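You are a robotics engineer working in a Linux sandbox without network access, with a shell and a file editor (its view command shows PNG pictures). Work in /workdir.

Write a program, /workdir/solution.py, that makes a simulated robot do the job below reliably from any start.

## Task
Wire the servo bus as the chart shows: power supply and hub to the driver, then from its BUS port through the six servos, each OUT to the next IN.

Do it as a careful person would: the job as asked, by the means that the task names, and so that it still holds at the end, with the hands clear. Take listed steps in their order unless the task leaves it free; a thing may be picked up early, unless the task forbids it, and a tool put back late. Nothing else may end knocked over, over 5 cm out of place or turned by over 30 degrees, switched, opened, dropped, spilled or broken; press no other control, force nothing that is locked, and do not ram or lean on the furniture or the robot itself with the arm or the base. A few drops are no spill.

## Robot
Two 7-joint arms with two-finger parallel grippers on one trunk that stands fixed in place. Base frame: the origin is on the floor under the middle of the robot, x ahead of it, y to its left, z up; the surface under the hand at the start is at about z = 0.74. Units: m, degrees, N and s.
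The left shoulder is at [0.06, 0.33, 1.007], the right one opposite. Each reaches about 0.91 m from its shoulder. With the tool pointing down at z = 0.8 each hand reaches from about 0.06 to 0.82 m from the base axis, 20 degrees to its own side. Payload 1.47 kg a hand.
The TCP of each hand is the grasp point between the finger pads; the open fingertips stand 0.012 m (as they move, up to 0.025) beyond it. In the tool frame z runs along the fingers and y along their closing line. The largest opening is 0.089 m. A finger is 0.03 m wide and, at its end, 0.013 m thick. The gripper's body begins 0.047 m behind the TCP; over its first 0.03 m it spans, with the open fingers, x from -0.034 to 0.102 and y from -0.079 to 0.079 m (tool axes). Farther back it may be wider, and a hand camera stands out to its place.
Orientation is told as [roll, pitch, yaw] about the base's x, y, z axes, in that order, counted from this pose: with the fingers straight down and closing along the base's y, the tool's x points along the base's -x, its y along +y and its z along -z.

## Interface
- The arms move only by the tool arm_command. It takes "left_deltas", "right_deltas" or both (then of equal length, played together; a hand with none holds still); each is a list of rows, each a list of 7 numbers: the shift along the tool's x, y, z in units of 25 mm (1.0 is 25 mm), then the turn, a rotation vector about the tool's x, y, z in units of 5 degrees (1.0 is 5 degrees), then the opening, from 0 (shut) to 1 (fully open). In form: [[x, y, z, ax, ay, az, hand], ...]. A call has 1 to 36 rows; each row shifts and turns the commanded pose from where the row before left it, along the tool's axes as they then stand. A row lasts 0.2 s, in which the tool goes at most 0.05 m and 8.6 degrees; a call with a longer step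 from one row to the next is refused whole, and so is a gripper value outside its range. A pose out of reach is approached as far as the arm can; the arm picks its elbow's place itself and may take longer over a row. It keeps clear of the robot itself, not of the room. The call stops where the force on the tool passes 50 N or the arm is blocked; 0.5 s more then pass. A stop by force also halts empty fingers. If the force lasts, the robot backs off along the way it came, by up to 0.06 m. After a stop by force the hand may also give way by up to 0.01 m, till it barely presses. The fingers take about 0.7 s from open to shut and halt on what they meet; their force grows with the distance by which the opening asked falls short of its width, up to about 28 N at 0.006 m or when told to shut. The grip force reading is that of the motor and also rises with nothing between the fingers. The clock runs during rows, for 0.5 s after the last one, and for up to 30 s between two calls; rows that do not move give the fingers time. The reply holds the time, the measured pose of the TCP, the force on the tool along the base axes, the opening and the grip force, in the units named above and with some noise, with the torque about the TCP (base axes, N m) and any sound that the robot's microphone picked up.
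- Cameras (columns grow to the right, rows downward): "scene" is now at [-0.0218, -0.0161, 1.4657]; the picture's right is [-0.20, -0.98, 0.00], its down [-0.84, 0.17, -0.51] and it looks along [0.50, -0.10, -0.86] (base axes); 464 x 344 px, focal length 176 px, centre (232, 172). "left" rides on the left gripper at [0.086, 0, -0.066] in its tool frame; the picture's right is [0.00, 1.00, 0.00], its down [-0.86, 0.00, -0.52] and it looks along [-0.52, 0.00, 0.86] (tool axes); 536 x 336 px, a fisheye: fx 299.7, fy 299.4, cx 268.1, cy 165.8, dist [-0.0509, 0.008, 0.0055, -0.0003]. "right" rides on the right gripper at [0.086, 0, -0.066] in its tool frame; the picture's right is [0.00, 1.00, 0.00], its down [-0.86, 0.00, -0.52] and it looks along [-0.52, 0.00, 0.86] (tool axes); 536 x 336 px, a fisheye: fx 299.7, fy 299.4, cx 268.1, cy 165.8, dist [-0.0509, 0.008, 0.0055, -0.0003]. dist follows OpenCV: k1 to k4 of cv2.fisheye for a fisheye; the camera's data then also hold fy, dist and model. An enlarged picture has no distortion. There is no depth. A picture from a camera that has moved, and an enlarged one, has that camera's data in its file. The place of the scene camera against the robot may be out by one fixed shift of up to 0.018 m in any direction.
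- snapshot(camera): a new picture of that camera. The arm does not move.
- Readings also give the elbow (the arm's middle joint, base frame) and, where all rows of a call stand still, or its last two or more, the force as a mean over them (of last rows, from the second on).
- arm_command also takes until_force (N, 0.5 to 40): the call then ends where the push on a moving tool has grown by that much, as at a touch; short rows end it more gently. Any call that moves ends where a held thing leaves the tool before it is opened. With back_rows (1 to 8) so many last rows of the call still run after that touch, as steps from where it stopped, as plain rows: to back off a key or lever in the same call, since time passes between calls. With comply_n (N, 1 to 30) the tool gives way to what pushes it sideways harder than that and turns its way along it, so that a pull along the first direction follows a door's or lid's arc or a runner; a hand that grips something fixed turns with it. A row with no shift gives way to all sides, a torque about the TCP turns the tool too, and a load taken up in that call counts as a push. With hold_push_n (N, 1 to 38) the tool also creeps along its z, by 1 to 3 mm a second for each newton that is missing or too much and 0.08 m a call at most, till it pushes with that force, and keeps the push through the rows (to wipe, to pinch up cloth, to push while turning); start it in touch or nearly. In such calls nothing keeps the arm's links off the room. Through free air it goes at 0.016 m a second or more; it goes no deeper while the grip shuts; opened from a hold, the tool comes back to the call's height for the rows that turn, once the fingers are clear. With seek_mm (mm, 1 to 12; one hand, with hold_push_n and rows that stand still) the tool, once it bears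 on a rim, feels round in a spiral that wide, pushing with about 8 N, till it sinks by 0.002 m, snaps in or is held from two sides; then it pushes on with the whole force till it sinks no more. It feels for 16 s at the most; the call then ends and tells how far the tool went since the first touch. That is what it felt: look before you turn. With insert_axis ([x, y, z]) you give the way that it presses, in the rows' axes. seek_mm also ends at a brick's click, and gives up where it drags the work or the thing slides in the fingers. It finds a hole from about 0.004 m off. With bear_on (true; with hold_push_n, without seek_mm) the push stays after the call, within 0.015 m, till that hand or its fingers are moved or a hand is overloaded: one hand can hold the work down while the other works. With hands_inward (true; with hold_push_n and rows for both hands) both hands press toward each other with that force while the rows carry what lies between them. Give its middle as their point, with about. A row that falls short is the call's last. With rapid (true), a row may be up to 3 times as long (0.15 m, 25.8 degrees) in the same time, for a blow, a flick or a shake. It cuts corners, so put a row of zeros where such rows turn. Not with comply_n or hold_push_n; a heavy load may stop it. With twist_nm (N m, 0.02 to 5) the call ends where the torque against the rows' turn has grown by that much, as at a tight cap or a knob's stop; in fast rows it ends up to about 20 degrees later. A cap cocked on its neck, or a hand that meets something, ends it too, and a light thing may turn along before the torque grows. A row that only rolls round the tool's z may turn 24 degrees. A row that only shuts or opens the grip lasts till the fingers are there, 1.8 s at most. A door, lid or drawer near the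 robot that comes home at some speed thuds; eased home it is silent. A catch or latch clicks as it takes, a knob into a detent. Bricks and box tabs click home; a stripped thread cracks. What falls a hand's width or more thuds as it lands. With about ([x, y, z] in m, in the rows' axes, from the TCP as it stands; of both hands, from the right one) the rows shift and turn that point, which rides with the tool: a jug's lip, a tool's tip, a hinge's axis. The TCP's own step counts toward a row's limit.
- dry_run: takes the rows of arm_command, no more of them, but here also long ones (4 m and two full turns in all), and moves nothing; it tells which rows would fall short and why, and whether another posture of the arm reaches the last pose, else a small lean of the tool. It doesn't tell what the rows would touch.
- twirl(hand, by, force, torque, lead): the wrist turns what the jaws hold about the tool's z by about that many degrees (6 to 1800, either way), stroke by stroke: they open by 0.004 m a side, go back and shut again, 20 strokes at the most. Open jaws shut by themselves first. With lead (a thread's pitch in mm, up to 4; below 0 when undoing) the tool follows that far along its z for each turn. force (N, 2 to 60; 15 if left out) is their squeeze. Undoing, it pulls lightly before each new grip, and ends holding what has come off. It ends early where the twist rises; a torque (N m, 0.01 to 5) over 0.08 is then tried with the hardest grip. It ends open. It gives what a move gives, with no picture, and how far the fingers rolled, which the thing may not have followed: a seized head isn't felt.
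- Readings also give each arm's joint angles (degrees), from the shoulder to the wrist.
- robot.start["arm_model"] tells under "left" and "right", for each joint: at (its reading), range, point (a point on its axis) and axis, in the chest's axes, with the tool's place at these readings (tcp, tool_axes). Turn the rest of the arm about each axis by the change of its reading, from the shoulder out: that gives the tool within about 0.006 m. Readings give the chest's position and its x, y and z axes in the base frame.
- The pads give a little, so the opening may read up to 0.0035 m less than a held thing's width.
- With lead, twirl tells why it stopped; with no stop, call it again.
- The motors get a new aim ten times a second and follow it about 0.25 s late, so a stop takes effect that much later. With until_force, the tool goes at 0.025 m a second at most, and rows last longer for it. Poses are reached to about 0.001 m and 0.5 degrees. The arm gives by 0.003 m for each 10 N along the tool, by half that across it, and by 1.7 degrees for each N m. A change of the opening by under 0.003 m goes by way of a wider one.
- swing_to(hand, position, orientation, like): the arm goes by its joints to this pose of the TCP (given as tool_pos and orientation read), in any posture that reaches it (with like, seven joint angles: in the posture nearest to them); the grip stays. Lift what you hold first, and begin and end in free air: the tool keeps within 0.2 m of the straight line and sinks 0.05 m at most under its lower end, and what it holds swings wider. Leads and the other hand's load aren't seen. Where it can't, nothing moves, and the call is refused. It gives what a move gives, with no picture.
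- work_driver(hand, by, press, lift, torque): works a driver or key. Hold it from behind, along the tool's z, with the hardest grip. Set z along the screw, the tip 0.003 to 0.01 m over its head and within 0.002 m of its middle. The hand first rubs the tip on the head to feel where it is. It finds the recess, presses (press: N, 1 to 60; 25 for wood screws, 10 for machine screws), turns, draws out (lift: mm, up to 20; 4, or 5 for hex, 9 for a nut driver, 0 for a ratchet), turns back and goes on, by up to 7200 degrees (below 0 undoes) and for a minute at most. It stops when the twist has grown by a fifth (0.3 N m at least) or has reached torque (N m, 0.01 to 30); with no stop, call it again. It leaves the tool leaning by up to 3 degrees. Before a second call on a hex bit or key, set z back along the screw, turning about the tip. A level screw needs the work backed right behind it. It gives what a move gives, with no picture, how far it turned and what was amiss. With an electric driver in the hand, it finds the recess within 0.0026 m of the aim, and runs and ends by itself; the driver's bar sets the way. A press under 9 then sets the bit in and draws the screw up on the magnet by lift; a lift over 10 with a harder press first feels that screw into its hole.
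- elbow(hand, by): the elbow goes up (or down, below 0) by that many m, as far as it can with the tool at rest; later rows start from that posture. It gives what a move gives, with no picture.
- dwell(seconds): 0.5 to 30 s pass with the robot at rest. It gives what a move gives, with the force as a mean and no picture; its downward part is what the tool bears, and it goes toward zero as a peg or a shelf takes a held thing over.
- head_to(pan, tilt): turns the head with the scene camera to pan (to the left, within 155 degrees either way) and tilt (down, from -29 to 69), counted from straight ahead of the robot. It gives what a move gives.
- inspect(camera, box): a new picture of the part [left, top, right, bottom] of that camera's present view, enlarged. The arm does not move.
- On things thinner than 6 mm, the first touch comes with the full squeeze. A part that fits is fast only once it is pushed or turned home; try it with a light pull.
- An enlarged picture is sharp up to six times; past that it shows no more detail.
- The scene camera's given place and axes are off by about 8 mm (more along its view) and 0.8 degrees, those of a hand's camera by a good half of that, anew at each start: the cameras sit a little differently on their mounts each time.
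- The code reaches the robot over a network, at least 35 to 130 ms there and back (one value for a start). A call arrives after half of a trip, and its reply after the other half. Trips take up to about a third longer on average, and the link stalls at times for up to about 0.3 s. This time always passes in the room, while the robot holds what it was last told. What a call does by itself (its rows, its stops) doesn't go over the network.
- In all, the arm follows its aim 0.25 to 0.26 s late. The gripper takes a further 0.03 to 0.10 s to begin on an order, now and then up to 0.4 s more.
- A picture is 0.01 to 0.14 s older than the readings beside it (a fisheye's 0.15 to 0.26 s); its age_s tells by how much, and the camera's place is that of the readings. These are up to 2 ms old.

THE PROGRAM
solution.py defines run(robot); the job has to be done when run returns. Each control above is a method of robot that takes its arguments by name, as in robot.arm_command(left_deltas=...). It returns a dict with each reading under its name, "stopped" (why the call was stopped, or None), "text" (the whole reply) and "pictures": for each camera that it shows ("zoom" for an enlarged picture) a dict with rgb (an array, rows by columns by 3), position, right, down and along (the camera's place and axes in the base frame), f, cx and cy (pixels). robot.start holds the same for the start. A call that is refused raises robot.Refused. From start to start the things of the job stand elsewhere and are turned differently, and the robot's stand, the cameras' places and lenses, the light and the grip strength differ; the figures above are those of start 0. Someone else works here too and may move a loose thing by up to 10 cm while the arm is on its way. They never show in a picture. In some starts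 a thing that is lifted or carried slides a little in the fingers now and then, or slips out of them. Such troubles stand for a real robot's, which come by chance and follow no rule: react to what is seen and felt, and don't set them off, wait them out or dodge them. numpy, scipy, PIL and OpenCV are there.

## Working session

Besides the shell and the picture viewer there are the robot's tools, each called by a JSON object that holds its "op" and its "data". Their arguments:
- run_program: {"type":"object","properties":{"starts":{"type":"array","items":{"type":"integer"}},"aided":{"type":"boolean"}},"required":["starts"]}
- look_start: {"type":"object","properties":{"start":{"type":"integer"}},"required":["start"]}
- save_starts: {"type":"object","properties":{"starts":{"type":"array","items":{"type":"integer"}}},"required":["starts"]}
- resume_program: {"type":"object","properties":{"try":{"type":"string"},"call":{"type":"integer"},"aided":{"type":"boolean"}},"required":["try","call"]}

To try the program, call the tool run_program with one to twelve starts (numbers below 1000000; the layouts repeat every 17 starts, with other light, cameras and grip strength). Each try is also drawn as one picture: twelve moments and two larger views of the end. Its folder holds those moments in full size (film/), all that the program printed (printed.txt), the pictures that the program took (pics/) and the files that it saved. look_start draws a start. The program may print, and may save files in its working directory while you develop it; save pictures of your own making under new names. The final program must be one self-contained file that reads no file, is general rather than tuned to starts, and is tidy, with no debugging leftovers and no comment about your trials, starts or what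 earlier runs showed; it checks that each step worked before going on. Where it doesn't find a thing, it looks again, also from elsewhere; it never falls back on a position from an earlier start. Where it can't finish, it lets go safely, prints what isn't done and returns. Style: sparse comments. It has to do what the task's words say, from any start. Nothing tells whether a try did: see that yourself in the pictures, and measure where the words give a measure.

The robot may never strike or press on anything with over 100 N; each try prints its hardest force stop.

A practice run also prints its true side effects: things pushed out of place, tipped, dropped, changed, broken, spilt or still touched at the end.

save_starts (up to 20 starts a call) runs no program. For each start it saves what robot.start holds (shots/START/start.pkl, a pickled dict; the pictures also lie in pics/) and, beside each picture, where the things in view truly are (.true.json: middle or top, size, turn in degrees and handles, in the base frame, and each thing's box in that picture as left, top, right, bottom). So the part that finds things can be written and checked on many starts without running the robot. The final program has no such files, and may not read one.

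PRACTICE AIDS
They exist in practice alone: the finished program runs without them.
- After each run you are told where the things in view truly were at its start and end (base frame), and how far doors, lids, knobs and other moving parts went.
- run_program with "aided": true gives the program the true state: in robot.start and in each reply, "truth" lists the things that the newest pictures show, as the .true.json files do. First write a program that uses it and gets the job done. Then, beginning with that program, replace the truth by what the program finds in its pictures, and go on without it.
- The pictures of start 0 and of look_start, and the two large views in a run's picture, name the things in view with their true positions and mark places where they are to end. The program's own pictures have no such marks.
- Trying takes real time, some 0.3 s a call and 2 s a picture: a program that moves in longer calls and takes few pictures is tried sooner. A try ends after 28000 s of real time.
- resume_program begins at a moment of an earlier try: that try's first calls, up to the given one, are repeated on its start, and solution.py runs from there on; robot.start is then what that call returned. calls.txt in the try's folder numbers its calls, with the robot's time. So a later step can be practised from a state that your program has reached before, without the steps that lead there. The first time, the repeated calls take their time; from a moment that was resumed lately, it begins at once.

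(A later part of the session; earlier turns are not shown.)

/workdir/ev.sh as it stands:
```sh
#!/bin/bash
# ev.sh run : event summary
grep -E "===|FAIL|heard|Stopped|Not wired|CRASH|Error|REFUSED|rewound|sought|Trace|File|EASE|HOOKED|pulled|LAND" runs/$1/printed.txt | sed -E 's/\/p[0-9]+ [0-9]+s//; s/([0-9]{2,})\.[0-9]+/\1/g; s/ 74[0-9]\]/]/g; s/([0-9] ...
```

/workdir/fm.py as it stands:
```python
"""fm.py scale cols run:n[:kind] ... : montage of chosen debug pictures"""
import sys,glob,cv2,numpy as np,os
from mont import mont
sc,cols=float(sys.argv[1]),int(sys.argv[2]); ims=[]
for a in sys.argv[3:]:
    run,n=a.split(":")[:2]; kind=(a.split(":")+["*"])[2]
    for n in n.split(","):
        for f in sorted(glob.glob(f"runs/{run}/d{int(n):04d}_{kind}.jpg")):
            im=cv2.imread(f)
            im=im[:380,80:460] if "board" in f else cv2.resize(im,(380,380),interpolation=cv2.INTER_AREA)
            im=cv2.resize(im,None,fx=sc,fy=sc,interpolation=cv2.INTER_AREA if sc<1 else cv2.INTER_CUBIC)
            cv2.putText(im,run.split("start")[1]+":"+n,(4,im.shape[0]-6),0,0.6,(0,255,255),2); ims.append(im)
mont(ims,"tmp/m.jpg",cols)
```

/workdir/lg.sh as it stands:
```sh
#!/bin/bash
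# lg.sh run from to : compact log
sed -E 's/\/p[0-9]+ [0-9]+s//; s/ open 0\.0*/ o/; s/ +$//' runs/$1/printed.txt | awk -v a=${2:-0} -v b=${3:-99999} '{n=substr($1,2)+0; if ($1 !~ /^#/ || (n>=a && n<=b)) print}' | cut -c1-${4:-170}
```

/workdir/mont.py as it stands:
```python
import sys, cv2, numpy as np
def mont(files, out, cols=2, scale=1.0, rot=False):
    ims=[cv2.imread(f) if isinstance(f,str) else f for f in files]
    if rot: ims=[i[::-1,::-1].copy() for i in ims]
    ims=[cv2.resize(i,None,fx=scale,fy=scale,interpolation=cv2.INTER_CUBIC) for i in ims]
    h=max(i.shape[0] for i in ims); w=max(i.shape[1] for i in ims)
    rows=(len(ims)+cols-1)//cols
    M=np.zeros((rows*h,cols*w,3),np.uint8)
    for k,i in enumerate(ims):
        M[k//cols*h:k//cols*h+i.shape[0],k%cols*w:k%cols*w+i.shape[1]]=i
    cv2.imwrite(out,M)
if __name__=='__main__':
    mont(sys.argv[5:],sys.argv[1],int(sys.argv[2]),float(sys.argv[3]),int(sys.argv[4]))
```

{"op": "run_program", "data": {"starts": [2,3,7,8,9,10,11,12,13,14,15,16]}}

```text
start 2: the program ran to its end; ended at 1206 s after 599 calls; force stops 0; side effects: none; picture: runs/014_start2/film.png
truly, at the start (base frame, m): power lead middle [0.308, 0.293, 0.743]; power plug middle [0.397, 0.313, 0.746], turned -93.0 degrees; power plug middle [0.395, 0.265, 0.746], turned -93.0 degrees; usb lead middle [0.33, 0.114, 0.743]; usb plug middle [0.389, 0.183, 0.746], turned -56.0 degrees; usb plug middle [0.416, 0.144, 0.746], turned -56.0 degrees; servo lead middle [0.422, 0.148, 0.743]; servo plug middle [0.487, 0.18, 0.746], turned -83.0 degrees; servo plug middle [0.494, 0.133, 0.746], turned -82.0 degrees; servo lead middle [0.352, -0.012, 0.743]; servo plug middle [0.422, 0.005, 0.746], turned -96.0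 degrees; servo plug middle [0.417, -0.043, 0.746], turned -96.0 degrees; servo lead middle [0.382, -0.177, 0.743]; servo plug middle [0.432, -0.124, 0.746], turned -63.0 degrees; servo plug middle [0.454, -0.167, 0.746], turned -63.0 degrees; servo lead middle [0.31, -0.237, 0.743]
truly, at the end (base frame, m): power lead middle [0.449, 0.196, 0.762]; power plug middle [0.514, 0.125, 0.774], turned -90.0 degrees; power plug middle [0.514, 0.27, 0.774], turned -90.0 degrees; usb lead middle [0.429, 0.137, 0.76]; usb plug middle [0.514, 0.19, 0.774], turned -90.0 degrees; usb plug middle [0.513, 0.085, 0.774], turned -90.0 degrees; servo lead middle [0.447, 0.007, 0.761]; servo plug middle [0.512, 0.045, 0.774], turned -90.0 degrees; servo plug middle [0.512, -0.021, 0.774], turned -90.0 degrees; servo lead middle [0.444, -0.078, 0.766]; servo plug middle [0.512, -0.049, 0.774], turned -90.0 degrees; servo plug middle [0.512, -0.109, 0.774], turned -90.0 degrees; servo lead middle [0.444, -0.166, 0.766]; servo plug middle [0.512, -0.137, 0.774], turned -90.0 degrees; servo plug middle [0.512, -0.197, 0.774], turned -92.0 degrees; servo lead middle [0.444, -0.432, 0.767]

start 3: the program ran to its end; ended at 1459 s after 755 calls; force stops 0; side effects: none; picture: runs/014_start3/film.png
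truly, at the start (base frame, m): power lead middle [0.381, 0.249, 0.743]; power plug middle [0.467, 0.277, 0.746], turned -87.0 degrees; power plug middle [0.469, 0.229, 0.746], turned -87.0 degrees; usb lead middle [0.418, 0.124, 0.743]; usb plug middle [0.505, 0.152, 0.746], turned -88.0 degrees; usb plug middle [0.506, 0.104, 0.746], turned -87.0 degrees; servo lead middle [0.383, 0.083, 0.744]; servo plug middle [0.451, 0.112, 0.746], turned -87.0 degrees; servo plug middle [0.453, 0.062, 0.746], turned -85.0 degrees; servo lead middle [0.469, 0.029, 0.743]; servo plug middle [0.534, 0.06, 0.746], turned -83.0 degrees; servo plug middle [0.54, 0.013, 0.746], turned -83.0 degrees; servo lead middle [0.457, -0.16, 0.743]; servo plug middle [0.516, -0.117, 0.746], turned -73.0 degrees; servo plug middle [0.53, -0.163, 0.746], turned -73.0 degrees; servo lead middle [0.407, -0.289, 0.743]
truly, at the end (base frame, m): power lead middle [0.484, 0.147, 0.759]; power plug middle [0.564, 0.22, 0.774], turned -90.0 degrees; power plug middle [0.563, 0.075, 0.774], turned -90.0 degrees; usb lead middle [0.481, 0.094, 0.758]; usb plug middle [0.564, 0.14, 0.774], turned -90.0 degrees; usb plug middle [0.564, 0.035, 0.774], turned -90.0 degrees; servo lead middle [0.494, -0.48, 0.769]; servo plug middle [0.562, -0.451, 0.774], turned -90.0 degrees; servo plug middle [0.562, -0.511, 0.775], turned -90.0 degrees; servo lead middle [0.495, -0.127, 0.763]; servo plug middle [0.562, -0.099, 0.773], turned -91.0 degrees; servo plug middle [0.562, -0.159, 0.774], turned -91.0 degrees; servo lead middle [0.494, -0.038, 0.769]; servo plug middle [0.562, -0.005, 0.774], turned -90.0 degrees; servo plug middle [0.562, -0.071, 0.775], turned -91.0 degrees; servo lead middle [0.494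, -0.216, 0.769]

start 7: the program ran to its end; ended at 909 s after 481 calls; force stops 0; side effects: none; picture: runs/014_start7/film.png
truly, at the start (base frame, m): power lead middle [0.449, 0.305, 0.743]; power plug middle [0.524, 0.355, 0.746], turned -71.0 degrees; power plug middle [0.54, 0.31, 0.746], turned -71.0 degrees; usb lead middle [0.348, 0.186, 0.742]; usb plug middle [0.436, 0.168, 0.746], turned -118.0 degrees; usb plug middle [0.417, 0.124, 0.746], turned -117.0 degrees; servo lead middle [0.432, 0.127, 0.743]; servo plug middle [0.496, 0.163, 0.746], turned -79.0 degrees; servo plug middle [0.504, 0.115, 0.746], turned -80.0 degrees; servo lead middle [0.348, -0.036, 0.743]; servo plug middle [0.415, -0.008, 0.746], turned -86.0 degrees; servo plug middle [0.418, -0.056, 0.746], turned -86.0 degrees; servo lead middle [0.455, -0.083, 0.743]; servo plug middle [0.53, -0.068, 0.746], turned -108.0 degrees; servo plug middle [0.515, -0.114, 0.746], turned -108.0 degrees; servo lead middle [0.306, -0.193, 0.743]
truly, at the end (base frame, m): power lead middle [0.484, 0.197, 0.759]; power plug middle [0.564, 0.27, 0.774], turned -90.0 degrees; power plug middle [0.563, 0.125, 0.775], turned -90.0 degrees; usb lead middle [0.48, 0.142, 0.759]; usb plug middle [0.563, 0.19, 0.774], turned -90.0 degrees; usb plug middle [0.564, 0.085, 0.774], turned -90.0 degrees; servo lead middle [0.494, 0.012, 0.767]; servo plug middle [0.562, 0.045, 0.774], turned -90.0 degrees; servo plug middle [0.562, -0.021, 0.774], turned -90.0 degrees; servo lead middle [0.494, -0.166, 0.769]; servo plug middle [0.562, -0.137, 0.774], turned -90.0 degrees; servo plug middle [0.562, -0.197, 0.774], turned -92.0 degrees; servo lead middle [0.496, -0.09,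 0.769]; servo plug middle [0.562, -0.049, 0.774], turned -90.0 degrees; servo plug middle [0.562, -0.109, 0.774], turned -90.0 degrees; servo lead middle [0.494, -0.254, 0.768]

start 8: the program ran to its end; ended at 830 s after 433 calls; force stops 0; side effects: none; picture: runs/014_start8/film.png
truly, at the start (base frame, m): power lead middle [0.323, 0.302, 0.743]; power plug middle [0.414, 0.309, 0.746], turned -101.0 degrees; power plug middle [0.404, 0.262, 0.746], turned -101.0 degrees; usb lead middle [0.367, 0.182, 0.743]; usb plug middle [0.451, 0.218, 0.746], turned -82.0 degrees; usb plug middle [0.457, 0.171, 0.746], turned -82.0 degrees; servo lead middle [0.332, 0.083, 0.743]; servo plug middle [0.382, 0.137, 0.746], turned -62.0 degrees; servo plug middle [0.405, 0.095, 0.746], turned -62.0 degrees; servo lead middle [0.393, 0.043, 0.743]; servo plug middle [0.459, 0.074, 0.746], turned -84.0 degrees; servo plug middle [0.464, 0.026, 0.746], turned -84.0 degrees; servo lead middle [0.292, -0.117, 0.743]; servo plug middle [0.348, -0.071, 0.746], turned -69.0 degrees; servo plug middle [0.365, -0.115, 0.746], turned -69.0 degrees; servo lead middle [0.334, -0.179, 0.743]
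truly, at the end (base frame, m): power lead middle [0.434, 0.247, 0.758]; power plug middle [0.514, 0.32, 0.774], turned -90.0 degrees; power plug middle [0.514, 0.175, 0.774], turned -90.0 degrees; usb lead middle [0.43, 0.189, 0.758]; usb plug middle [0.514, 0.24, 0.774], turned -90.0 degrees; usb plug middle [0.514, 0.135, 0.774], turned -90.0 degrees; servo lead middle [0.444, -0.028, 0.767]; servo plug middle [0.513, 0.001, 0.774], turned -90.0 degrees; servo plug middle [0.512, -0.059, 0.774], turned -90.0 degrees; servo lead middle [0.444, 0.062, 0.768]; servo plug middle [0.512, 0.095, 0.774], turned -90.0 degrees; servo plug middle [0.512, 0.029, 0.774], turned -90.0 degrees; servo lead middle [0.444, -0.117, 0.769]; servo plug middle [0.512, -0.087, 0.774], turned -90.0 degrees; servo plug middle [0.512, -0.147, 0.775], turned -90.0 degrees; servo lead middle [0.444, -0.205, 0.768]

start 9: the program ran to its end; ended at 944 s after 479 calls; force stops 0; side effects: none; picture: runs/014_start9/film.png
truly, at the start (base frame, m): power lead middle [0.392, 0.307, 0.742]; power plug middle [0.464, 0.315, 0.746], turned -73.0 degrees; power plug middle [0.478, 0.269, 0.746], turned -73.0 degrees; usb lead middle [0.3, 0.285, 0.743]; usb plug middle [0.391, 0.288, 0.746], turned -104.0 degrees; usb plug middle [0.38, 0.242, 0.746], turned -104.0 degrees; servo lead middle [0.328, 0.169, 0.743]; servo plug middle [0.4, 0.175, 0.746], turned -104.0 degrees; servo plug middle [0.389, 0.129, 0.746], turned -104.0 degrees; servo lead middle [0.417, 0.099, 0.743]; servo plug middle [0.494, 0.1, 0.746], turned -125.0 degrees; servo plug middle [0.466, 0.061, 0.746], turned -125.0 degrees; servo lead middle [0.413, 0.02, 0.743]; servo plug middle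 [0.484, 0.005, 0.746], turned -121.0 degrees; servo plug middle [0.459, -0.036, 0.746], turned -121.0 degrees; servo lead middle [0.403, -0.155, 0.743]
truly, at the end (base frame, m): power lead middle [0.44, 0.31, 0.759]; power plug middle [0.514, 0.37, 0.774], turned -90.0 degrees; power plug middle [0.514, 0.225, 0.774], turned -90.0 degrees; usb lead middle [0.43, 0.238, 0.759]; usb plug middle [0.514, 0.29, 0.774], turned -90.0 degrees; usb plug middle [0.514, 0.185, 0.774], turned -90.0 degrees; servo lead middle [0.444, -0.331, 0.768]; servo plug middle [0.512, -0.301, 0.774], turned -90.0 degrees; servo plug middle [0.512, -0.361, 0.774], turned -90.0 degrees; servo lead middle [0.449, 0.094, 0.765]; servo plug middle [0.512, 0.144, 0.774], turned -90.0 degrees; servo plug middle [0.513, 0.079, 0.774], turned -90.0 degrees; servo lead middle [0.444, 0.021, 0.767]; servo plug middle [0.513, 0.051, 0.774], turned -90.0 degrees; servo plug middle [0.512, -0.009, 0.774], turned -90.0 degrees; servo lead middle [0.446, -0.055, 0.769]

start 10: the program ran to its end; ended at 1310 s after 687 calls; force stops 0; side effects: none; picture: runs/014_start10/film.png
truly, at the start (base frame, m): power lead middle [0.392, 0.299, 0.743]; power plug middle [0.481, 0.282, 0.746], turned -117.0 degrees; power plug middle [0.459, 0.239, 0.746], turned -117.0 degrees; usb lead middle [0.413, -0.002, 0.743]; usb plug middle [0.496, 0.031, 0.746], turned -85.0 degrees; usb plug middle [0.505, -0.016, 0.746], turned -85.0 degrees; servo lead middle [0.345, 0.029, 0.744]; servo plug middle [0.41, 0.06, 0.746], turned -84.0 degrees; servo plug middle [0.416, 0.012, 0.746], turned -83.0 degrees; servo lead middle [0.435, -0.123, 0.743]; servo plug middle [0.506,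 -0.105, 0.746], turned -94.0 degrees; servo plug middle [0.502, -0.153, 0.746], turned -94.0 degrees; servo lead middle [0.376, -0.104, 0.743]; servo plug middle [0.447, -0.117, 0.746], turned -120.0 degrees; servo plug middle [0.424, -0.16, 0.746], turned -120.0 degrees; servo lead middle [0.304, -0.228, 0.743]
truly, at the end (base frame, m): power lead middle [0.434, 0.147, 0.757]; power plug middle [0.514, 0.22, 0.774], turned -90.0 degrees; power plug middle [0.514, 0.075, 0.774], turned -90.0 degrees; usb lead middle [0.43, 0.088, 0.759]; usb plug middle [0.514, 0.14, 0.774], turned -90.0 degrees; usb plug middle [0.513, 0.035, 0.774], turned -90.0 degrees; servo lead middle [0.444, -0.038, 0.769]; servo plug middle [0.511, -0.005, 0.775], turned -90.0 degrees; servo plug middle [0.512, -0.071, 0.774], turned -90.0 degrees; servo lead middle [0.444, -0.126, 0.764]; servo plug middle [0.512, -0.1, 0.774], turned -86.0 degrees; servo plug middle [0.512, -0.159, 0.774], turned -90.0 degrees; servo lead middle [0.444, -0.392, 0.767]; servo plug middle [0.512, -0.363, 0.774], turned -90.0 degrees; servo plug middle [0.512, -0.423, 0.774], turned -91.0 degrees; servo lead middle [0.444, -0.217, 0.768]

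start 11: the program ran to its end; ended at 863 s after 461 calls; force stops 0; side effects: none; picture: runs/014_start11/film.png
truly, at the start (base frame, m): power lead middle [0.576, 0.337, 0.743]; power plug middle [0.665, 0.356, 0.746], turned -93.0 degrees; power plug middle [0.662, 0.308, 0.746], turned -93.0 degrees; usb lead middle [0.602, 0.227, 0.743]; usb plug middle [0.693, 0.232, 0.746], turned -103.0 degrees; usb plug middle [0.683, 0.185, 0.746], turned -103.0 degrees; servo lead middle [0.573, 0.107, 0.743]; servo plug middle [0.635, 0.146, 0.746], turned -77.0 degrees; servo plug middle [0.646, 0.099, 0.746], turned -77.0 degrees; servo lead middle [0.502, 0.011, 0.743]; servo plug middle [0.57, 0.039, 0.746], turned -86.0 degrees; servo plug middle [0.573, -0.009, 0.746], turned -86.0 degrees; servo lead middle [0.551, -0.087, 0.743]; servo plug middle [0.62, -0.062, 0.746], turned -89.0 degrees; servo plug middle [0.621, -0.11, 0.746], turned -89.0 degrees; servo lead middle [0.504, -0.211, 0.743]
truly, at the end (base frame, m): power lead middle [0.634, 0.247, 0.758]; power plug middle [0.714, 0.32, 0.774], turned -90.0 degrees; power plug middle [0.713, 0.175, 0.774], turned -90.0 degrees; usb lead middle [0.63, 0.191, 0.759]; usb plug middle [0.713, 0.24, 0.774], turned -90.0 degrees; usb plug middle [0.713, 0.135, 0.774], turned -90.0 degrees; servo lead middle [0.644, 0.062, 0.768]; servo plug middle [0.712, 0.095, 0.774], turned -90.0 degrees; servo plug middle [0.712, 0.029, 0.774], turned -90.0 degrees; servo lead middle [0.644, -0.116, 0.768]; servo plug middle [0.712, -0.087, 0.774], turned -90.0 degrees; servo plug middle [0.712, -0.147, 0.775], turned -90.0 degrees; servo lead middle [0.645, -0.029, 0.764]; servo plug middle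 [0.713, 0.001, 0.774], turned -90.0 degrees; servo plug middle [0.713, -0.059, 0.774], turned -90.0 degrees; servo lead middle [0.644, -0.204, 0.769]

start 12: the program ran to its end; ended at 559 s after 251 calls; force stops 0; side effects: none; picture: runs/014_start12/film.png
truly, at the start (base frame, m): power lead middle [0.34, 0.183, 0.743]; power plug middle [0.429, 0.203, 0.746], turned -93.0 degrees; power plug middle [0.427, 0.155, 0.746], turned -93.0 degrees; usb lead middle [0.337, 0.072, 0.743]; usb plug middle [0.42, 0.107, 0.746], turned -83.0 degrees; usb plug middle [0.428, 0.058, 0.746], turned -83.0 degrees; servo lead middle [0.452, 0.069, 0.743]; servo plug middle [0.497, 0.126, 0.746], turned -57.0 degrees; servo plug middle [0.523, 0.086, 0.746], turned -57.0 degrees; servo lead middle [0.347, -0.034, 0.743]; servo plug middle [0.406, 0.009, 0.746], turned -72.0 degrees; servo plug middle [0.42, -0.037, 0.746], turned -72.0 degrees; servo lead middle [0.447, -0.126, 0.743]; servo plug middle [0.514, -0.097, 0.746], turned -86.0 degrees; servo plug middle [0.518, -0.145, 0.746], turned -86.0 degrees; servo lead middle [0.37, -0.268, 0.743]
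truly, at the end (base frame, m): power lead middle [0.449, 0.121, 0.755]; power plug middle [0.453, 0.219, 0.746], turned -28.0 degrees; power plug middle [0.564, 0.125, 0.774], turned -90.0 degrees; usb lead middle [0.335, 0.071, 0.743]; usb plug middle [0.42, 0.107, 0.746], turned -83.0 degrees; usb plug middle [0.424, 0.05, 0.746], turned -88.0 degrees; servo lead middle [0.431, 0.037, 0.743]; servo plug middle [0.499, 0.042, 0.746], turned -106.0 degrees; servo plug middle [0.495, -0.005, 0.746], turned -107.0 degrees; servo lead middle [0.346, -0.035, 0.743]; servo plug middle [0.404, 0.007, 0.746], turned -73.0 degrees; servo plug middle [0.42, -0.037, 0.746], turned -72.0 degrees; servo lead middle [0.447, -0.126, 0.743]; servo plug middle [0.514, -0.097, 0.746], turned -86.0 degrees; servo plug middle [0.518, -0.145, 0.746], turned -86.0 degrees; servo lead middle [0.37, -0.268, 0.743]

start 13: the program ran to its end; ended at 935 s after 475 calls; force stops 0; side effects: none; picture: runs/014_start13/film.png
truly, at the start (base frame, m): power lead middle [0.392, 0.359, 0.743]; power plug middle [0.482, 0.372, 0.746], turned -97.0 degrees; power plug middle [0.476, 0.324, 0.746], turned -97.0 degrees; usb lead middle [0.38, 0.238, 0.743]; usb plug middle [0.471, 0.231, 0.746], turned -110.0 degrees; usb plug middle [0.455, 0.186, 0.746], turned -109.0 degrees; servo lead middle [0.464, 0.088, 0.745]; servo plug middle [0.523, 0.128, 0.746], turned -72.0 degrees; servo plug middle [0.538, 0.082, 0.746], turned -72.0 degrees; servo lead middle [0.391, 0.074, 0.743]; servo plug middle [0.458, 0.103, 0.746], turned -86.0 degrees; servo plug middle [0.461, 0.055, 0.746], turned -86.0 degrees; servo lead middle [0.429, -0.065, 0.743]; servo plug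 middle [0.501, -0.078, 0.746], turned -120.0 degrees; servo plug middle [0.477, -0.12, 0.746], turned -120.0 degrees; servo lead middle [0.448, -0.17, 0.743]
truly, at the end (base frame, m): power lead middle [0.484, 0.247, 0.759]; power plug middle [0.563, 0.32, 0.775], turned -90.0 degrees; power plug middle [0.564, 0.175, 0.774], turned -90.0 degrees; usb lead middle [0.479, 0.188, 0.759]; usb plug middle [0.564, 0.24, 0.774], turned -90.0 degrees; usb plug middle [0.564, 0.135, 0.774], turned -90.0 degrees; servo lead middle [0.495, 0.066, 0.77]; servo plug middle [0.562, 0.094, 0.774], turned -90.0 degrees; servo plug middle [0.562, 0.029, 0.774], turned -91.0 degrees; servo lead middle [0.494, -0.381, 0.767]; servo plug middle [0.562, -0.351, 0.774], turned -90.0 degrees; servo plug middle [0.561, -0.411, 0.774], turned -90.0 degrees; servo lead middle [0.494, -0.029, 0.767]; servo plug middle [0.562, 0.001, 0.774], turned -90.0 degrees; servo plug middle [0.562, -0.059, 0.774], turned -90.0 degrees; servo lead middle [0.494, -0.117, 0.769]

start 14: the program ran to its end; ended at 1467 s after 682 calls; force stops 0; side effects: none; picture: runs/014_start14/film.png
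truly, at the start (base frame, m): power lead middle [0.538, 0.251, 0.743]; power plug middle [0.627, 0.267, 0.746], turned -95.0 degrees; power plug middle [0.623, 0.22, 0.746], turned -95.0 degrees; usb lead middle [0.573, 0.111, 0.743]; usb plug middle [0.638, 0.174, 0.746], turned -61.0 degrees; usb plug middle [0.662, 0.132, 0.746], turned -61.0 degrees; servo lead middle [0.564, 0.042, 0.743]; servo plug middle [0.628, 0.072, 0.746], turned -82.0 degrees; servo plug middle [0.635, 0.039, 0.746], turned -74.0 degrees; servo lead middle [0.605, -0.03, 0.743]; servo plug middle [0.677, -0.026, 0.746], turned -106.0 degrees; servo plug middle [0.664, -0.072, 0.746], turned -106.0 degrees; servo lead middle [0.52, -0.113, 0.743]; servo plug middle [0.592, -0.124, 0.746], turned -118.0 degrees; servo plug middle [0.569, -0.166, 0.746], turned -118.0 degrees; servo lead middle [0.621, -0.276, 0.743]
truly, at the end (base frame, m): power lead middle [0.634, 0.197, 0.757]; power plug middle [0.714, 0.27, 0.774], turned -90.0 degrees; power plug middle [0.714, 0.125, 0.774], turned -90.0 degrees; usb lead middle [0.63, 0.142, 0.757]; usb plug middle [0.714, 0.189, 0.774], turned -90.0 degrees; usb plug middle [0.713, 0.085, 0.774], turned -90.0 degrees; servo lead middle [0.645, -0.079, 0.764]; servo plug middle [0.712, -0.049, 0.774], turned -90.0 degrees; servo plug middle [0.712, -0.109, 0.774], turned -90.0 degrees; servo lead middle [0.645, 0.015, 0.764]; servo plug middle [0.713, 0.044, 0.774], turned -90.0 degrees; servo plug middle [0.713, -0.021, 0.774], turned -90.0 degrees; servo lead middle [0.644, -0.166, 0.768]; servo plug middle [0.712, -0.137, 0.774], turned -90.0 degrees; servo plug middle [0.712, -0.197, 0.774], turned -90.0 degrees; servo lead middle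 [0.648, -0.265, 0.763]

start 15: the program ran to its end; ended at 1002 s after 511 calls; force stops 0; side effects: none; picture: runs/014_start15/film.png
truly, at the start (base frame, m): power lead middle [0.339, 0.235, 0.743]; power plug middle [0.429, 0.251, 0.746], turned -95.0 degrees; power plug middle [0.425, 0.203, 0.746], turned -95.0 degrees; usb lead middle [0.465, 0.19, 0.743]; usb plug middle [0.556, 0.19, 0.746], turned -105.0 degrees; usb plug middle [0.544, 0.144, 0.746], turned -105.0 degrees; servo lead middle [0.452, 0.101, 0.743]; servo plug middle [0.523, 0.087, 0.746], turned -120.0 degrees; servo plug middle [0.499, 0.045, 0.746], turned -120.0 degrees; servo lead middle [0.484, -0.129, 0.743]; servo plug middle [0.533, -0.076, 0.746], turned -61.0 degrees; servo plug middle [0.556, -0.118, 0.746], turned -61.0 degrees; servo lead middle [0.341, -0.119, 0.743]; servo plug middle [0.411, -0.1, 0.746], turned -94.0 degrees; servo plug middle [0.408, -0.148, 0.746], turned -94.0 degrees; servo lead middle [0.419, -0.196, 0.743]
truly, at the end (base frame, m): power lead middle [0.483, 0.197, 0.758]; power plug middle [0.564, 0.27, 0.773], turned -90.0 degrees; power plug middle [0.564, 0.125, 0.773], turned -90.0 degrees; usb lead middle [0.482, 0.148, 0.758]; usb plug middle [0.564, 0.19, 0.774], turned -90.0 degrees; usb plug middle [0.564, 0.085, 0.774], turned -90.0 degrees; servo lead middle [0.495, 0.012, 0.767]; servo plug middle [0.563, 0.045, 0.774], turned -90.0 degrees; servo plug middle [0.562, -0.021, 0.774], turned -90.0 degrees; servo lead middle [0.495, -0.077, 0.766]; servo plug middle [0.562, -0.049, 0.774], turned -90.0 degrees; servo plug middle [0.562, -0.109, 0.774], turned -90.0 degrees; servo lead middle [0.494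, -0.343, 0.769]; servo plug middle [0.562, -0.313, 0.774], turned -90.0 degrees; servo plug middle [0.562, -0.373, 0.774], turned -90.0 degrees; servo lead middle [0.494, -0.167, 0.767]

start 16: the program ran to its end; ended at 987 s after 505 calls; force stops 0; side effects: none; picture: runs/014_start16/film.png
truly, at the start (base frame, m): power lead middle [0.529, 0.306, 0.743]; power plug middle [0.612, 0.343, 0.746], turned -81.0 degrees; power plug middle [0.619, 0.295, 0.746], turned -81.0 degrees; usb lead middle [0.609, 0.257, 0.742]; usb plug middle [0.703, 0.256, 0.746], turned -114.0 degrees; usb plug middle [0.684, 0.213, 0.746], turned -114.0 degrees; servo lead middle [0.633, 0.154, 0.743]; servo plug middle [0.706, 0.147, 0.746], turned -114.0 degrees; servo plug middle [0.686, 0.103, 0.746], turned -114.0 degrees; servo lead middle [0.622, -0.017, 0.743]; servo plug middle [0.67, 0.035, 0.746], turned -59.0 degrees; servo plug middle [0.695, -0.006, 0.746], turned -59.0 degrees; servo lead middle [0.525, -0.048, 0.743]; servo plug middle [0.598, -0.053, 0.746], turned -113.0 degrees; servo plug middle [0.579, -0.097, 0.746], turned -113.0 degrees; servo lead middle [0.608, -0.143, 0.743]
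truly, at the end (base frame, m): power lead middle [0.634, 0.247, 0.759]; power plug middle [0.714, 0.32, 0.774], turned -90.0 degrees; power plug middle [0.713, 0.175, 0.775], turned -90.0 degrees; usb lead middle [0.63, 0.182, 0.759]; usb plug middle [0.713, 0.239, 0.774], turned -90.0 degrees; usb plug middle [0.714, 0.134, 0.774], turned -90.0 degrees; servo lead middle [0.645, 0.062, 0.767]; servo plug middle [0.713, 0.094, 0.774], turned -90.0 degrees; servo plug middle [0.712, 0.029, 0.774], turned -91.0 degrees; servo lead middle [0.644, -0.113, 0.768]; servo plug middle [0.712, -0.087, 0.774], turned -90.0 degrees; servo plug middle [0.712, -0.147, 0.774], turned -90.0 degrees; servo lead middle [0.644, -0.291, 0.766]; servo plug middle [0.712, -0.263, 0.774], turned -90.0 degrees; servo plug middle [0.712, -0.323, 0.774], turned -90.0 degrees; servo lead middle [0.644, -0.029, 0.767]
```

```bash
cd /workdir && cat > ev2.sh <<'EOF'
#!/bin/bash
# ev2.sh run : only the unusual events
./ev.sh $1 ${2:-110} | sed 's/ RW//g' | awk '/SNAP$/ && /plug/ && !/tries|trapped/ {n++; next} /plug .*-> \[/ && !/tries|trapped/ {m++; last=$0; next} {if(last!="" && /FAIL|LAND/) print last; last=""; if($0!="") print} END{print "plain snaps", n, "plain moves", m}'
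EOF
chmod +x ev2.sh; for s in 2 3 7 8 9 10 11 13 14 15 16; do echo "--- $s"; ./ev2.sh 014_start$s; done; echo "--- 12"; ./ev.sh 014_start12 | head -30
```

```text
--- 2
#241 plug [383 3.1] 8 -> [343 6.1] trapped True
#242 tow [383 3.1] 8 at [359 -0.5] 6 by [-40 3]
#268 plug [432 -123] 28 -> servo 1 OUT
#275 FAIL insert
#293 plug [430 -120] 32 -> [439 -144] tries 1
#294 tow [430 -120] 32 at [410 -133] 31 by [-39 -24]
#355 plug [399 -160] 8 -> [343 -184] trapped True
#356 tow [399 -160] 8 at [371 -164] 8 by [-44 0]
#365 plug [382 -150] 16 -> [343 -172] trapped True
#366 tow [382 -150] 16 at [354 -158] 13 by [-39 -10]
#393 plug [433 -180] -36 -> [367 -135] trapped True
#394 tow [433 -180] -36 at [374 -134] -40 by [-66 45]
#481 plug [421 -159] -40 -> [367 -124] trapped True
#482 tow [421 -159] -40 at [369 -124] -45 by [-54 47]
plain snaps 16 plain moves 10
--- 3
#77 plug [446 145] -14 -> [369 141]
#82 LAND -0.0
#173 plug [486 26] 28 -> [525 -26]
#178 LAND 0.0
#275 sought [9.3 0.1 -1.4] stopped in row 3 (right hand): it sank and bears again, or is held from two sides; 
#281 plug [397 -80] 36 -> servo 1 OUT
#286 LAND 0.0 SNAP
#304 plug [429 -134] -98 -> [441 -231] trapped True
#305 tow [429 -134] -98 at [435 -61] -85 by [-24 71]
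#491 plug [466 -127] -120 -> [405 -50] trapped True
#492 tow [466 -127] -120 at [490 -87] 56 by [-25 149]
#597 plug [483 -125] -82 -> [417 -2.6] trapped True
#598 tow [483 -125] -82 at [449 -9.9] 24 by [-66 -45]
#616 plug [488 -118] -38 -> [417 -86] trapped True
#617 tow [488 -118] -38 at [439 -73] -48 by [-83 80]
#636 plug [480 -89] -28 -> [417 -86] trapped True
#637 tow [480 -89] -28 at [433 -60] -40 by [-75 51]
plain snaps 15 plain moves 10
--- 7
plain snaps 16 plain moves 5
--- 8
#126 plug [372 126] 0 -> [343 97]
#131 LAND 0.0
plain snaps 16 plain moves 5
--- 9
#124 plug [363 189] 12 -> [355 171]
#129 LAND -0.0
plain snaps 16 plain moves 7
--- 10
#64 plug [175 362] -90 -> supply OUT
#219 plug [504 -8.4] -32 -> driver USB
#224 LAND -0.0
#229 FAIL insert
#310 sought [8.9 0.4 -2.5] stopped in row 3 (right hand): it sank and bears again, or is held from two sides; 
#353 plug [428 -174] -44 -> [355 -98]
#358 LAND -0.0
#371 plug [370 -246] -80 -> servo 2 IN
#376 LAND 0.0
#389 sought [6.7 0.2 -3.7] stopped in row 3 (right hand): it sank and bears again, or is held from two sides; 
#395 sought [7.0 -0.0 -3.9] stopped in row 3 (right hand): it sank and bears again, or is held from two sides;
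#401 sought [6.7 -0.3 -4.3] stopped in row 3 (right hand): it sank and bears again, or is held from two sides;
#402 pulled 5.2 None
#404 FAIL insert
#428 plug [386 -181] -6 -> [355 -157]
#433 LAND 0.0
#435 LAND -0.0
#448 plug [412 -196] -6 -> servo 2 OUT
#453 LAND -0.0 SNAP
#482 HOOKED
#650 reseat servo 4 OUT
#659 reseat servo 4 OUT
#668 sought [5.5 0.1 -0.0] stopped in row 3 (right hand): it sank and bears again, or is held from two sides; 
#669 pulled 1.5 stopped in row 6 (right hand): the force on the tool changed by as much as was asked; the comm
#670 heard: pop SNAP
plain snaps 15 plain moves 9
--- 11
#288 plug [545 -142] -116 -> servo 3 IN
#293 LAND -0.0 SNAP
plain snaps 15 plain moves 7
--- 13
plain snaps 16 plain moves 7
--- 14
#140 plug [577 82] -74 -> driver USB
#146 tow [577 82] -74 at [569 113] -77 by [-10 48]
#157 plug [564 126] -86 -> driver USB
#163 tow [564 126] -86 at [563 154] -88 by [-21 40]
#174 plug [535 158] -112 -> driver USB
#182 tow [535 158] -112 at [548 194] 70 by [8 68]
#191 plug [528 211] -134 -> driver USB
#199 tow [528 211] -134 at [557 241] 46 by [27 39]
#208 plug [539 240] -146 -> driver USB
#216 tow [539 240] -146 at [574 264] 34 by [40 22]
#225 plug [563 253] -150 -> driver USB
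#233 tow [563 253] -150 at [596 272] 30 by [40 33]
#243 plug [562 258] -154 -> driver USB tries 1
#244 tow [562 258] -154 at [603 278] 26 by [41 28]
#299 plug [668 -67] -46 -> servo 1 IN
#317 sought [2.2 -3.9 0.0] None
#323 sought [2.4 -2.7 -1.7] None
#325 FAIL insert
#501 plug [581 -205] 16 -> servo 3 OUT tries 1
#507 tow [581 -205] 16 at [543 -219] 55 by [-26 -44]
#536 plug [709 -226] 52 -> servo 4 IN trapped True
#545 tow [709 -226] 52 at [685 -253] 42 by [-70 -47]
plain snaps 16 plain moves 9
--- 15
#94 plug [247 65] -90 -> driver DC
#97 FAIL take
#149 plug [430 78] -92 -> hub USB
#161 LAND -0.0 SNAP
#254 plug [554 -110] -8 -> servo 2 IN
#261 FAIL insert
#367 plug [356 -235] 58 -> servo 4 OUT
#372 LAND 0.0 SNAP
#472 reseat driver DC
#480 sought [7.8 0.4 0.8] stopped in row 3 (left hand): it sank and bears again, or is held from two sides; th
#481 heard: pop SNAP
plain snaps 14 plain moves 6
--- 16
#265 plug [601 -51] 18 -> servo 1 OUT tries 1
#266 tow [601 -51] 18 at [574 -60] 9.9 by [-46 -8]
plain snaps 16 plain moves 10
--- 12

#49 plug [522 85] 34 -> [489 -12]
#62 plug [501 4.2] -16 -> [489 -12]
#75 plug [496 123] 34 -> [489 35]
#88 plug [423 154] -2 -> driver DC SNAP
#105 plug [238 67] -90 -> supply OUT
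#108 FAIL take
#111 plug [241 65] -90 -> supply OUT tries 1
#112 tow [241 65] -90 at [241 103] 89 by [128 162]
#120 plug [278 188] 98 -> supply OUT
#123 FAIL take
#126 plug [241 65] -90 -> supply OUT tries 2
#129 FAIL take
#132 plug [237 65] -90 -> supply OUT tries 3
#133 tow [237 65] -90 at [238 111] 86 by [132 162]
#141 plug [240 64] -90 -> supply OUT tries 4
#144 FAIL take
#147 plug [240 66] -90 -> supply OUT tries 5
#148 tow [240 66] -90 at [243 119] 78 by [129 149]
#156 plug [240 65] -90 -> supply OUT tries 6
#159 FAIL take
#162 plug [239 65] -90 -> supply OUT tries 7
#163 tow [239 65] -90 at [243 130] 82 by [130 126]
#171 plug [238 66] -90 -> supply OUT tries 8
#174 FAIL take
#177 plug [239 65] -90 -> supply OUT tries 9
#178 tow [239 65] -90 at [248 138] 74 by [130 102]
#186 plug [240 68] -90 -> supply OUT tries 10
#189 FAIL take
#192 plug [239 66] -90 -> supply OUT tries 11
```

```bash
cd /workdir && sed -i 's/im\[:380,80:460\]/im[:390,60:480]/' fm.py && python3 fm.py 0.9 4 014_start12:88,105,120:board 014_start10:49,61,64:board 014_start15:91,94:board 014_start14:140,157,191,243:board; ls runs/014_start10/*board* runs/014_start15/*board* | sed 's/.*d0//; s/_board.jpg//' | tr '\n' ' '; ./lg.sh 014_start14 140 147 230 | grep -v pair
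```

```text
049 064 154 172 189 206 219 236 253 268 284 297 316 334 353 371 411 428 448 468 486 500 517 534 547 571 589 607 624 049 064 079 094 100 117 136 149 181 199 216 237 254 268 285 302 319 336 353 367 390 407 421 445 462 #140 === plug [577.4 82.64 746.2] -74 -> driver USB trapped False tries 0
#141 dry left hand would fall short: row 7, 8, 9, 10, 11, 12, 13 (row 7: joint 7 at its end (1 is at the shoulder); short by 0.009 m and 4.0 degrees; another p
#142 dry left hand would fall short: row 7, 8, 9, 10, 11, 12, 13 (row 7: joint 7 at its end (1 is at the shoulder); short by 0.009 m and 4.0 degrees; another p
#143 left at [0.358 0.3998 1.098] [-0.2 -0.2 10] off [-2 -0.2 -2.4] F [-0.68 0.49 0.09] o889
#144 rewound left -1 [-79.2 -49.5 39 122.5 28.9 98.6 123.2]
#145 dry left hand would fall short: row 23 (row 23: joint 7 at its end (1 is at the shoulder); short by 0.008 m and 0.0 degrees; another posture of the arm re
#146 === tow [577.4 82.64 746.2] -74 at [569 113.5 746.2] -77.33 by [-10 48]
#147 left at [0.5666 0.1189 0.8173] [0.1 0 -77.5] off [-0.9 -1.4 2.1] F [0.5 0.7 -0.1] o156
```

View /workdir/tmp/m.jpg

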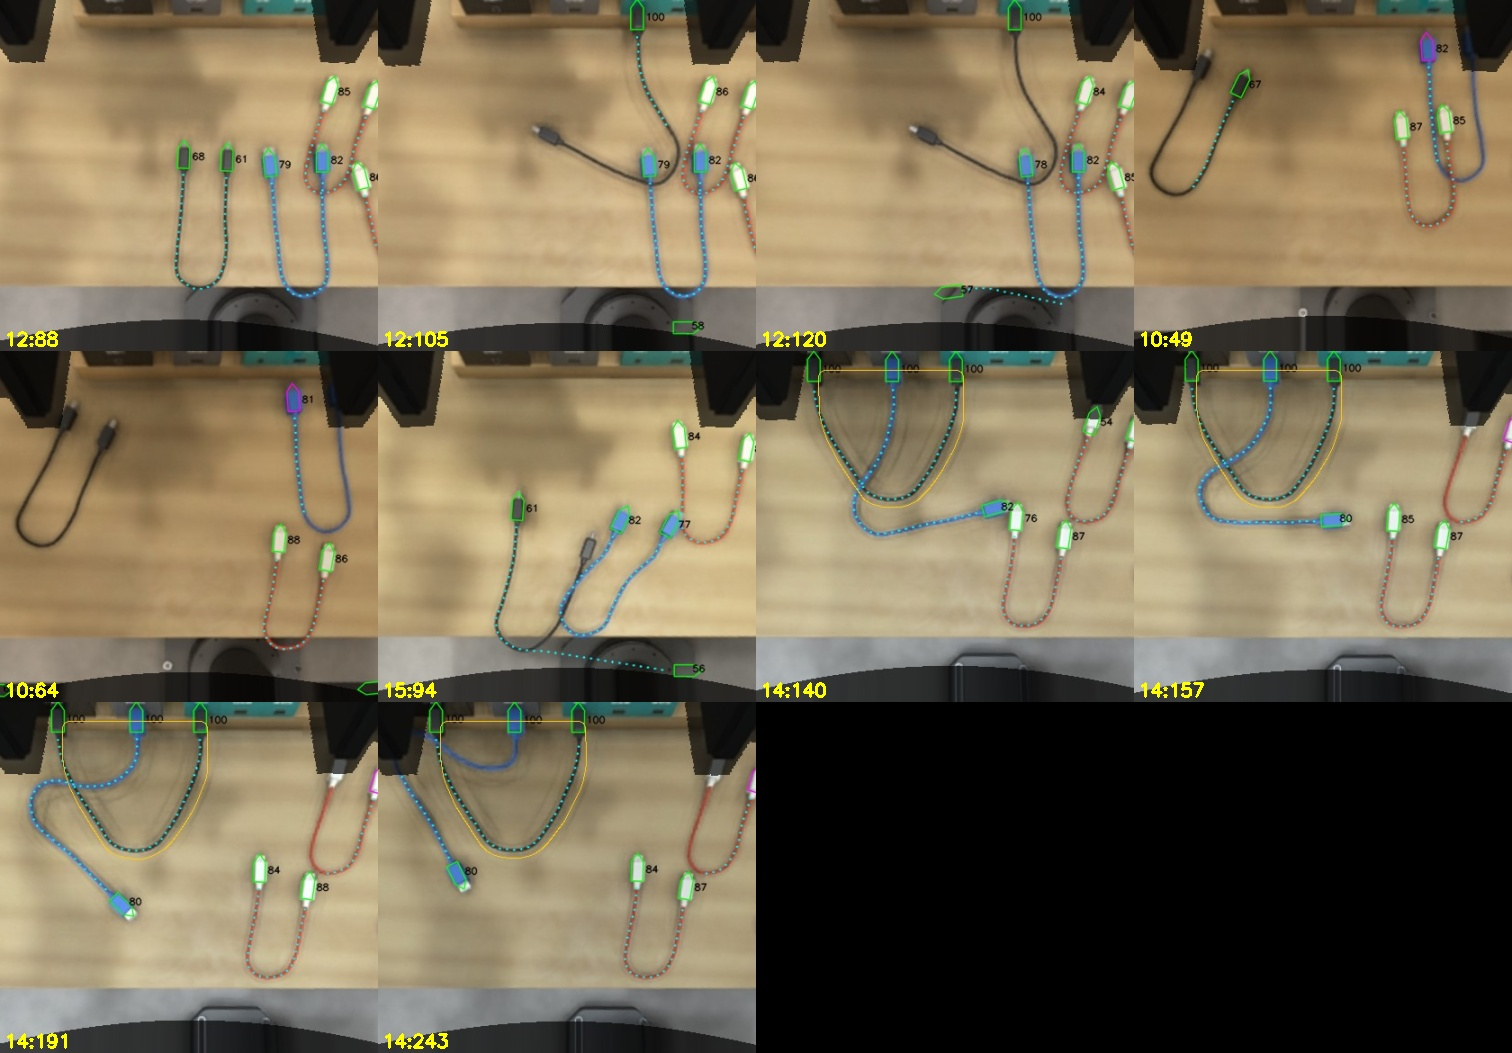

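```bash
cd /workdir && L(){ ./lg.sh $1 $2 $3 ${4:-150} | grep -vE "pair|^Not|^Stopped|^$" | sed 's/stopped in row \([0-9]*\) ([a-z ]*): /S\1 /'; echo; }; L 014_start2 271 276; L 014_start10 222 230; L 014_start15 257 262; L 014_start10 374 390;  L 014_start14 305 318; python3 fm.py 0.7 6 014_start2:268,271:* 014_start10:219,222,227,228,229,371,374,382,385,386,392:* 014_start15:254,257:* 014_start14:312,313,314:*
```

```text
#271 close [433.4 -122.9 746.4] 28 0.9427 fit [-0.02665 -0.1881 -0.5729] [-0.4402 -0.1026 -0.6015] 0.9498 covered 0 beside 0.01684
#272 right at [0.4264 -0.1262 0.8133] [0 0.2 27.8] off [-0.8 0.1 -2.1] F [-0.1 0.3 -0.1] o23
#273 right at [0.4272 -0.1254 0.7688] [0.3 -0.1 27.4] off [0 0.9 0.4] F [-0.19 0.06 -0.17] o23
#274 right grip 0 -> 13.4 28.3 F [0.15 -0.13 -0.13]
#275 right at [0.4311 -0.1205 0.8194] [-0.1 0 25.8] off [-59.1 -71.7 1.6] F [0.7 -0.4 -0.1] open 0 S13 the held thing left
#275 FAIL insert
#276 right grip 4 -> 3.9 0 F [0.03 -0.13 0]

#222 close [504 -8.253 746.2] -36 0.931 fit [0.91 -0.3426 -0.678] [-0.5011 2.934 1.866] 0.8302 covered 0 beside 0.7825
#223 left at [0.4941 -0.0025 0.8147] [-0.1 -11.9 -34.2] off [-1 -0.6 -0.5] F [-2.9 -0.2 -0.6] o252
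#224 left at [0.4941 -0.0011 0.8134] [-0.1 -11.9 -34] off [-1 0.8 42.6] F [-3.3 1.9 -0.1] o255 S2 the force on the tool cha
#224 LAND -0.012
#225 left at [0.4875 0.0045 0.8232] [-0.1 -12 -34.1] off [2.4 -0.3 -0.2] F [0.3 -0.3 -0.1] o255
#226 left at [0.486 0.0052 0.7707] [-0.1 -12 -34.1] off [0.9 0.4 -0.1] F [-0.11 -0.25 -0.2] o255
#227 left at [0.4954 -0.0019 0.7707] [-0.1 -12 -34.1] off [0.3 0 -0.1] F [0.2 0.33 0.11] o255
#228 left grip 0 -> 16 26.5 F [-0.08 0.18 -0.08]
#229 left at [0.4953 -0.002 0.7928] [-0.2 -11.7 -34.3] off [13.9 -37 -26.7] F [-2.5 0.6 -0.1] o16 S7 the force on the tool 
#229 FAIL insert
#230 left at [0.427 0.0094 0.8205] [-0.2 -13 -0.1] off [-0.4 -0.1 1] F [0.4 0 -0.4] o16

#257 close [555.8 -108.8 746.2] -8 0.951 fit [0.5937 -0.05287 -0.9381] [-0.4031 0.7319 0.6402] 0.9278 covered 0 beside 0.008469
#258 right at [0.5493 -0.1069 0.8162] [0 -0.1 -7.5] off [-0.1 1.1 1] F [-0.1 -0.7 0.7] o225
#259 right at [0.5498 -0.1074 0.769] [0 -0.1 -7.5] off [0.4 0.6 0.8] F [-0.06 -0.1 -0.32] o225
#260 right grip 0 -> 13.1 28.3 F [-0.2 -0.19 -0.04]
#261 right at [0.5489 -0.1081 0.8122] [0 0.1 -7.5] off [9.5 1.5 -6.1] F [-0.8 -0.2 0.3] o131 S11 the force on the tool cha
#261 FAIL insert
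#262 right at [0.4839 -0.1218 0.8172] [0 1.5 -0.2] off [0.1 -0.2 -1.1] F [0.6 -0.3 -0.3] o131

#374 close [370.4 -248.6 746.2] -80 0.8036 fit [-0.003408 1.047 -0.2798] [2.386 8.931 0.7252] 0.8673 covered 0 beside 195.9
#375 right at [0.3691 -0.2415 0.8161] [0 -0.1 -79.4] off [0 -0.8 0.9] F [0.1 -0.8 0.3] o195
#376 right at [0.3698 -0.2404 0.7771] [0.1 -0.1 -79.4] off [0.7 0.3 7.1] F [0.2 -0.1 1.5] o195 S11 the force on the tool c
#376 LAND 0.014
#377 right at [0.3709 -0.2547 0.7871] [0 -0.1 -79.4] off [-0.8 -0.2 0] F [-0.3 0 0] o195
#378 right at [0.3715 -0.2553 0.7704] [0 -0.1 -79.3] off [-0.2 -0.8 0.4] F [-0.04 0.45 0.04] o195
#379 right at [0.37 -0.2415 0.7697] [0 -0.1 -79.3] off [0.9 -0.8 -0.4] F [0.31 0.01 -0.16] o195
#380 right grip 0 -> 13 27.3 F [0.04 -0.01 0.25]
#381 right at [0.3693 -0.241 0.7855] [-0.3 0.1 -78.9] off [-0 -0.1 -0.5] F [0.17 -0.19 0.03] o13
#382 hold [-6.089 2.379e-14 23.79] -> [-3.448 0.7893 26.54] tilt 6.615 6.172 0.7484 covered 0
#384 right at [0.4901 -0.1588 0.8206] [0 -5.8 0] off [0.1 0.6 0.2] F [0.4 0.5 0.1] o13
#385 right at [0.4899 -0.159 0.8023] [0 -5.8 0] off [-0.1 0.4 1.6] F [0.24 -0.39 0.12] o13
#386 hold [-3.448 0.7893 26.54] -> [-3.867 0.7261 26.13] tilt 0.273 1.071 0.8024 covered 0
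#386 rim [-0 0.02354 -0.3825] 0.4237
#387 right at [0.4958 -0.1592 0.7998] [-0.2 -6.6 0] off [0.5 0.3 0.2] F [-0.7 -0.1 -0.9] o13
#388 right at [0.5063 -0.1584 0.7968] [-0.1 -6.3 0.2] off [-11.7 1 -2.8] F [-0.8 0.1 -2.6] o13 S11 the force on the tool c
#388 pushed [6.791 0.9624 -3.57] of 7
#389 sought [6.734 0.2774 -3.76] S3 it sank and bears again, or is held from two sides; the commanded pose is now the meas
#390 right at [0.491 -0.158 0.7973] [-0.3 -4.2 0] off [0.5 0.9 -0.2] F [0.12 -0.06 -0.14] o13

#305 right at [0.6632 -0.0603 0.7691] [-0.1 -4.1 -46.5] off [0.2 0.3 -0.1] F [0.19 -0.25 -0.04] o23
#306 right grip 0 -> 12.9 23 F [-0.13 0.01 0.18]
#307 right at [0.6855 -0.0259 0.819] [0.3 -2.1 -2.9] off [-2 -4 0.3] F [0.3 -0.1 -0.1] o132
#308 right at [0.6861 -0.0249 0.7973] [0.3 -2.1 -1.9] off [-1.4 -3 -1.6] F [-0.15 0.27 -0.21] o132
#309 hold [-7.176 -1.296e-14 24.52] -> [-8.042 0.09405 24.19] tilt -0.5133 1.666 0.8371 covered 0
#309 rim [-0 0.5216 0.4607] 0.5675
#310 right at [0.693 -0.0229 0.7985] [0.2 -3.7 -1.1] off [0.8 -2.6 -0.7] F [1.1 -0.3 1.2] o132
#311 right at [0.6979 -0.0271 0.7984] [0.6 -3.9 -2] off [-16.3 -6 -0.6] F [-1 0 -0.6] o132 S11 the force on the tool chang
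#311 pushed [2.205 -6.415 -0.1513] of 7
#312 right at [0.685 -0.0282 0.7982] [0.5 -4.4 -2.5] off [-0.7 -1.1 -0.2] F [0.15 -0.15 -0.03] o132
#313 right at [0.6859 -0.0224 0.7994] [-0.2 -4.2 -0.3] off [0.2 -1 0.8] F [0.12 -0.06 -0.37] o132
#314 hold [-8.042 0.09405 24.19] -> [-8.128 0.3016 24.16] tilt -0.4352 -0.459 0.7949 covered 0
#314 rim [-0 0.5598 0.3586] 0.3422
#315 right at [0.6914 -0.0226 0.7973] [-0.2 -4.2 -0.3] off [-0.2 -0.9 -0.5] F [0 -0.5 -0.4] o128
#316 right at [0.698 -0.0263 0.7981] [0.4 -3.5 -0.4] off [-16.6 -4.3 0.4] F [-1.8 0.6 -0.4] o128 S13 the force on the tool
#316 pushed [2.232 -4.215 -0.1317] of 7
#317 sought [2.232 -3.966 0.06833] None
#318 right at [0.6865 -0.0259 0.7979] [0.4 -3.5 -0.3] off [0.7 0.2 -0.4] F [-0.1 -0.02 -0.06] o128
```

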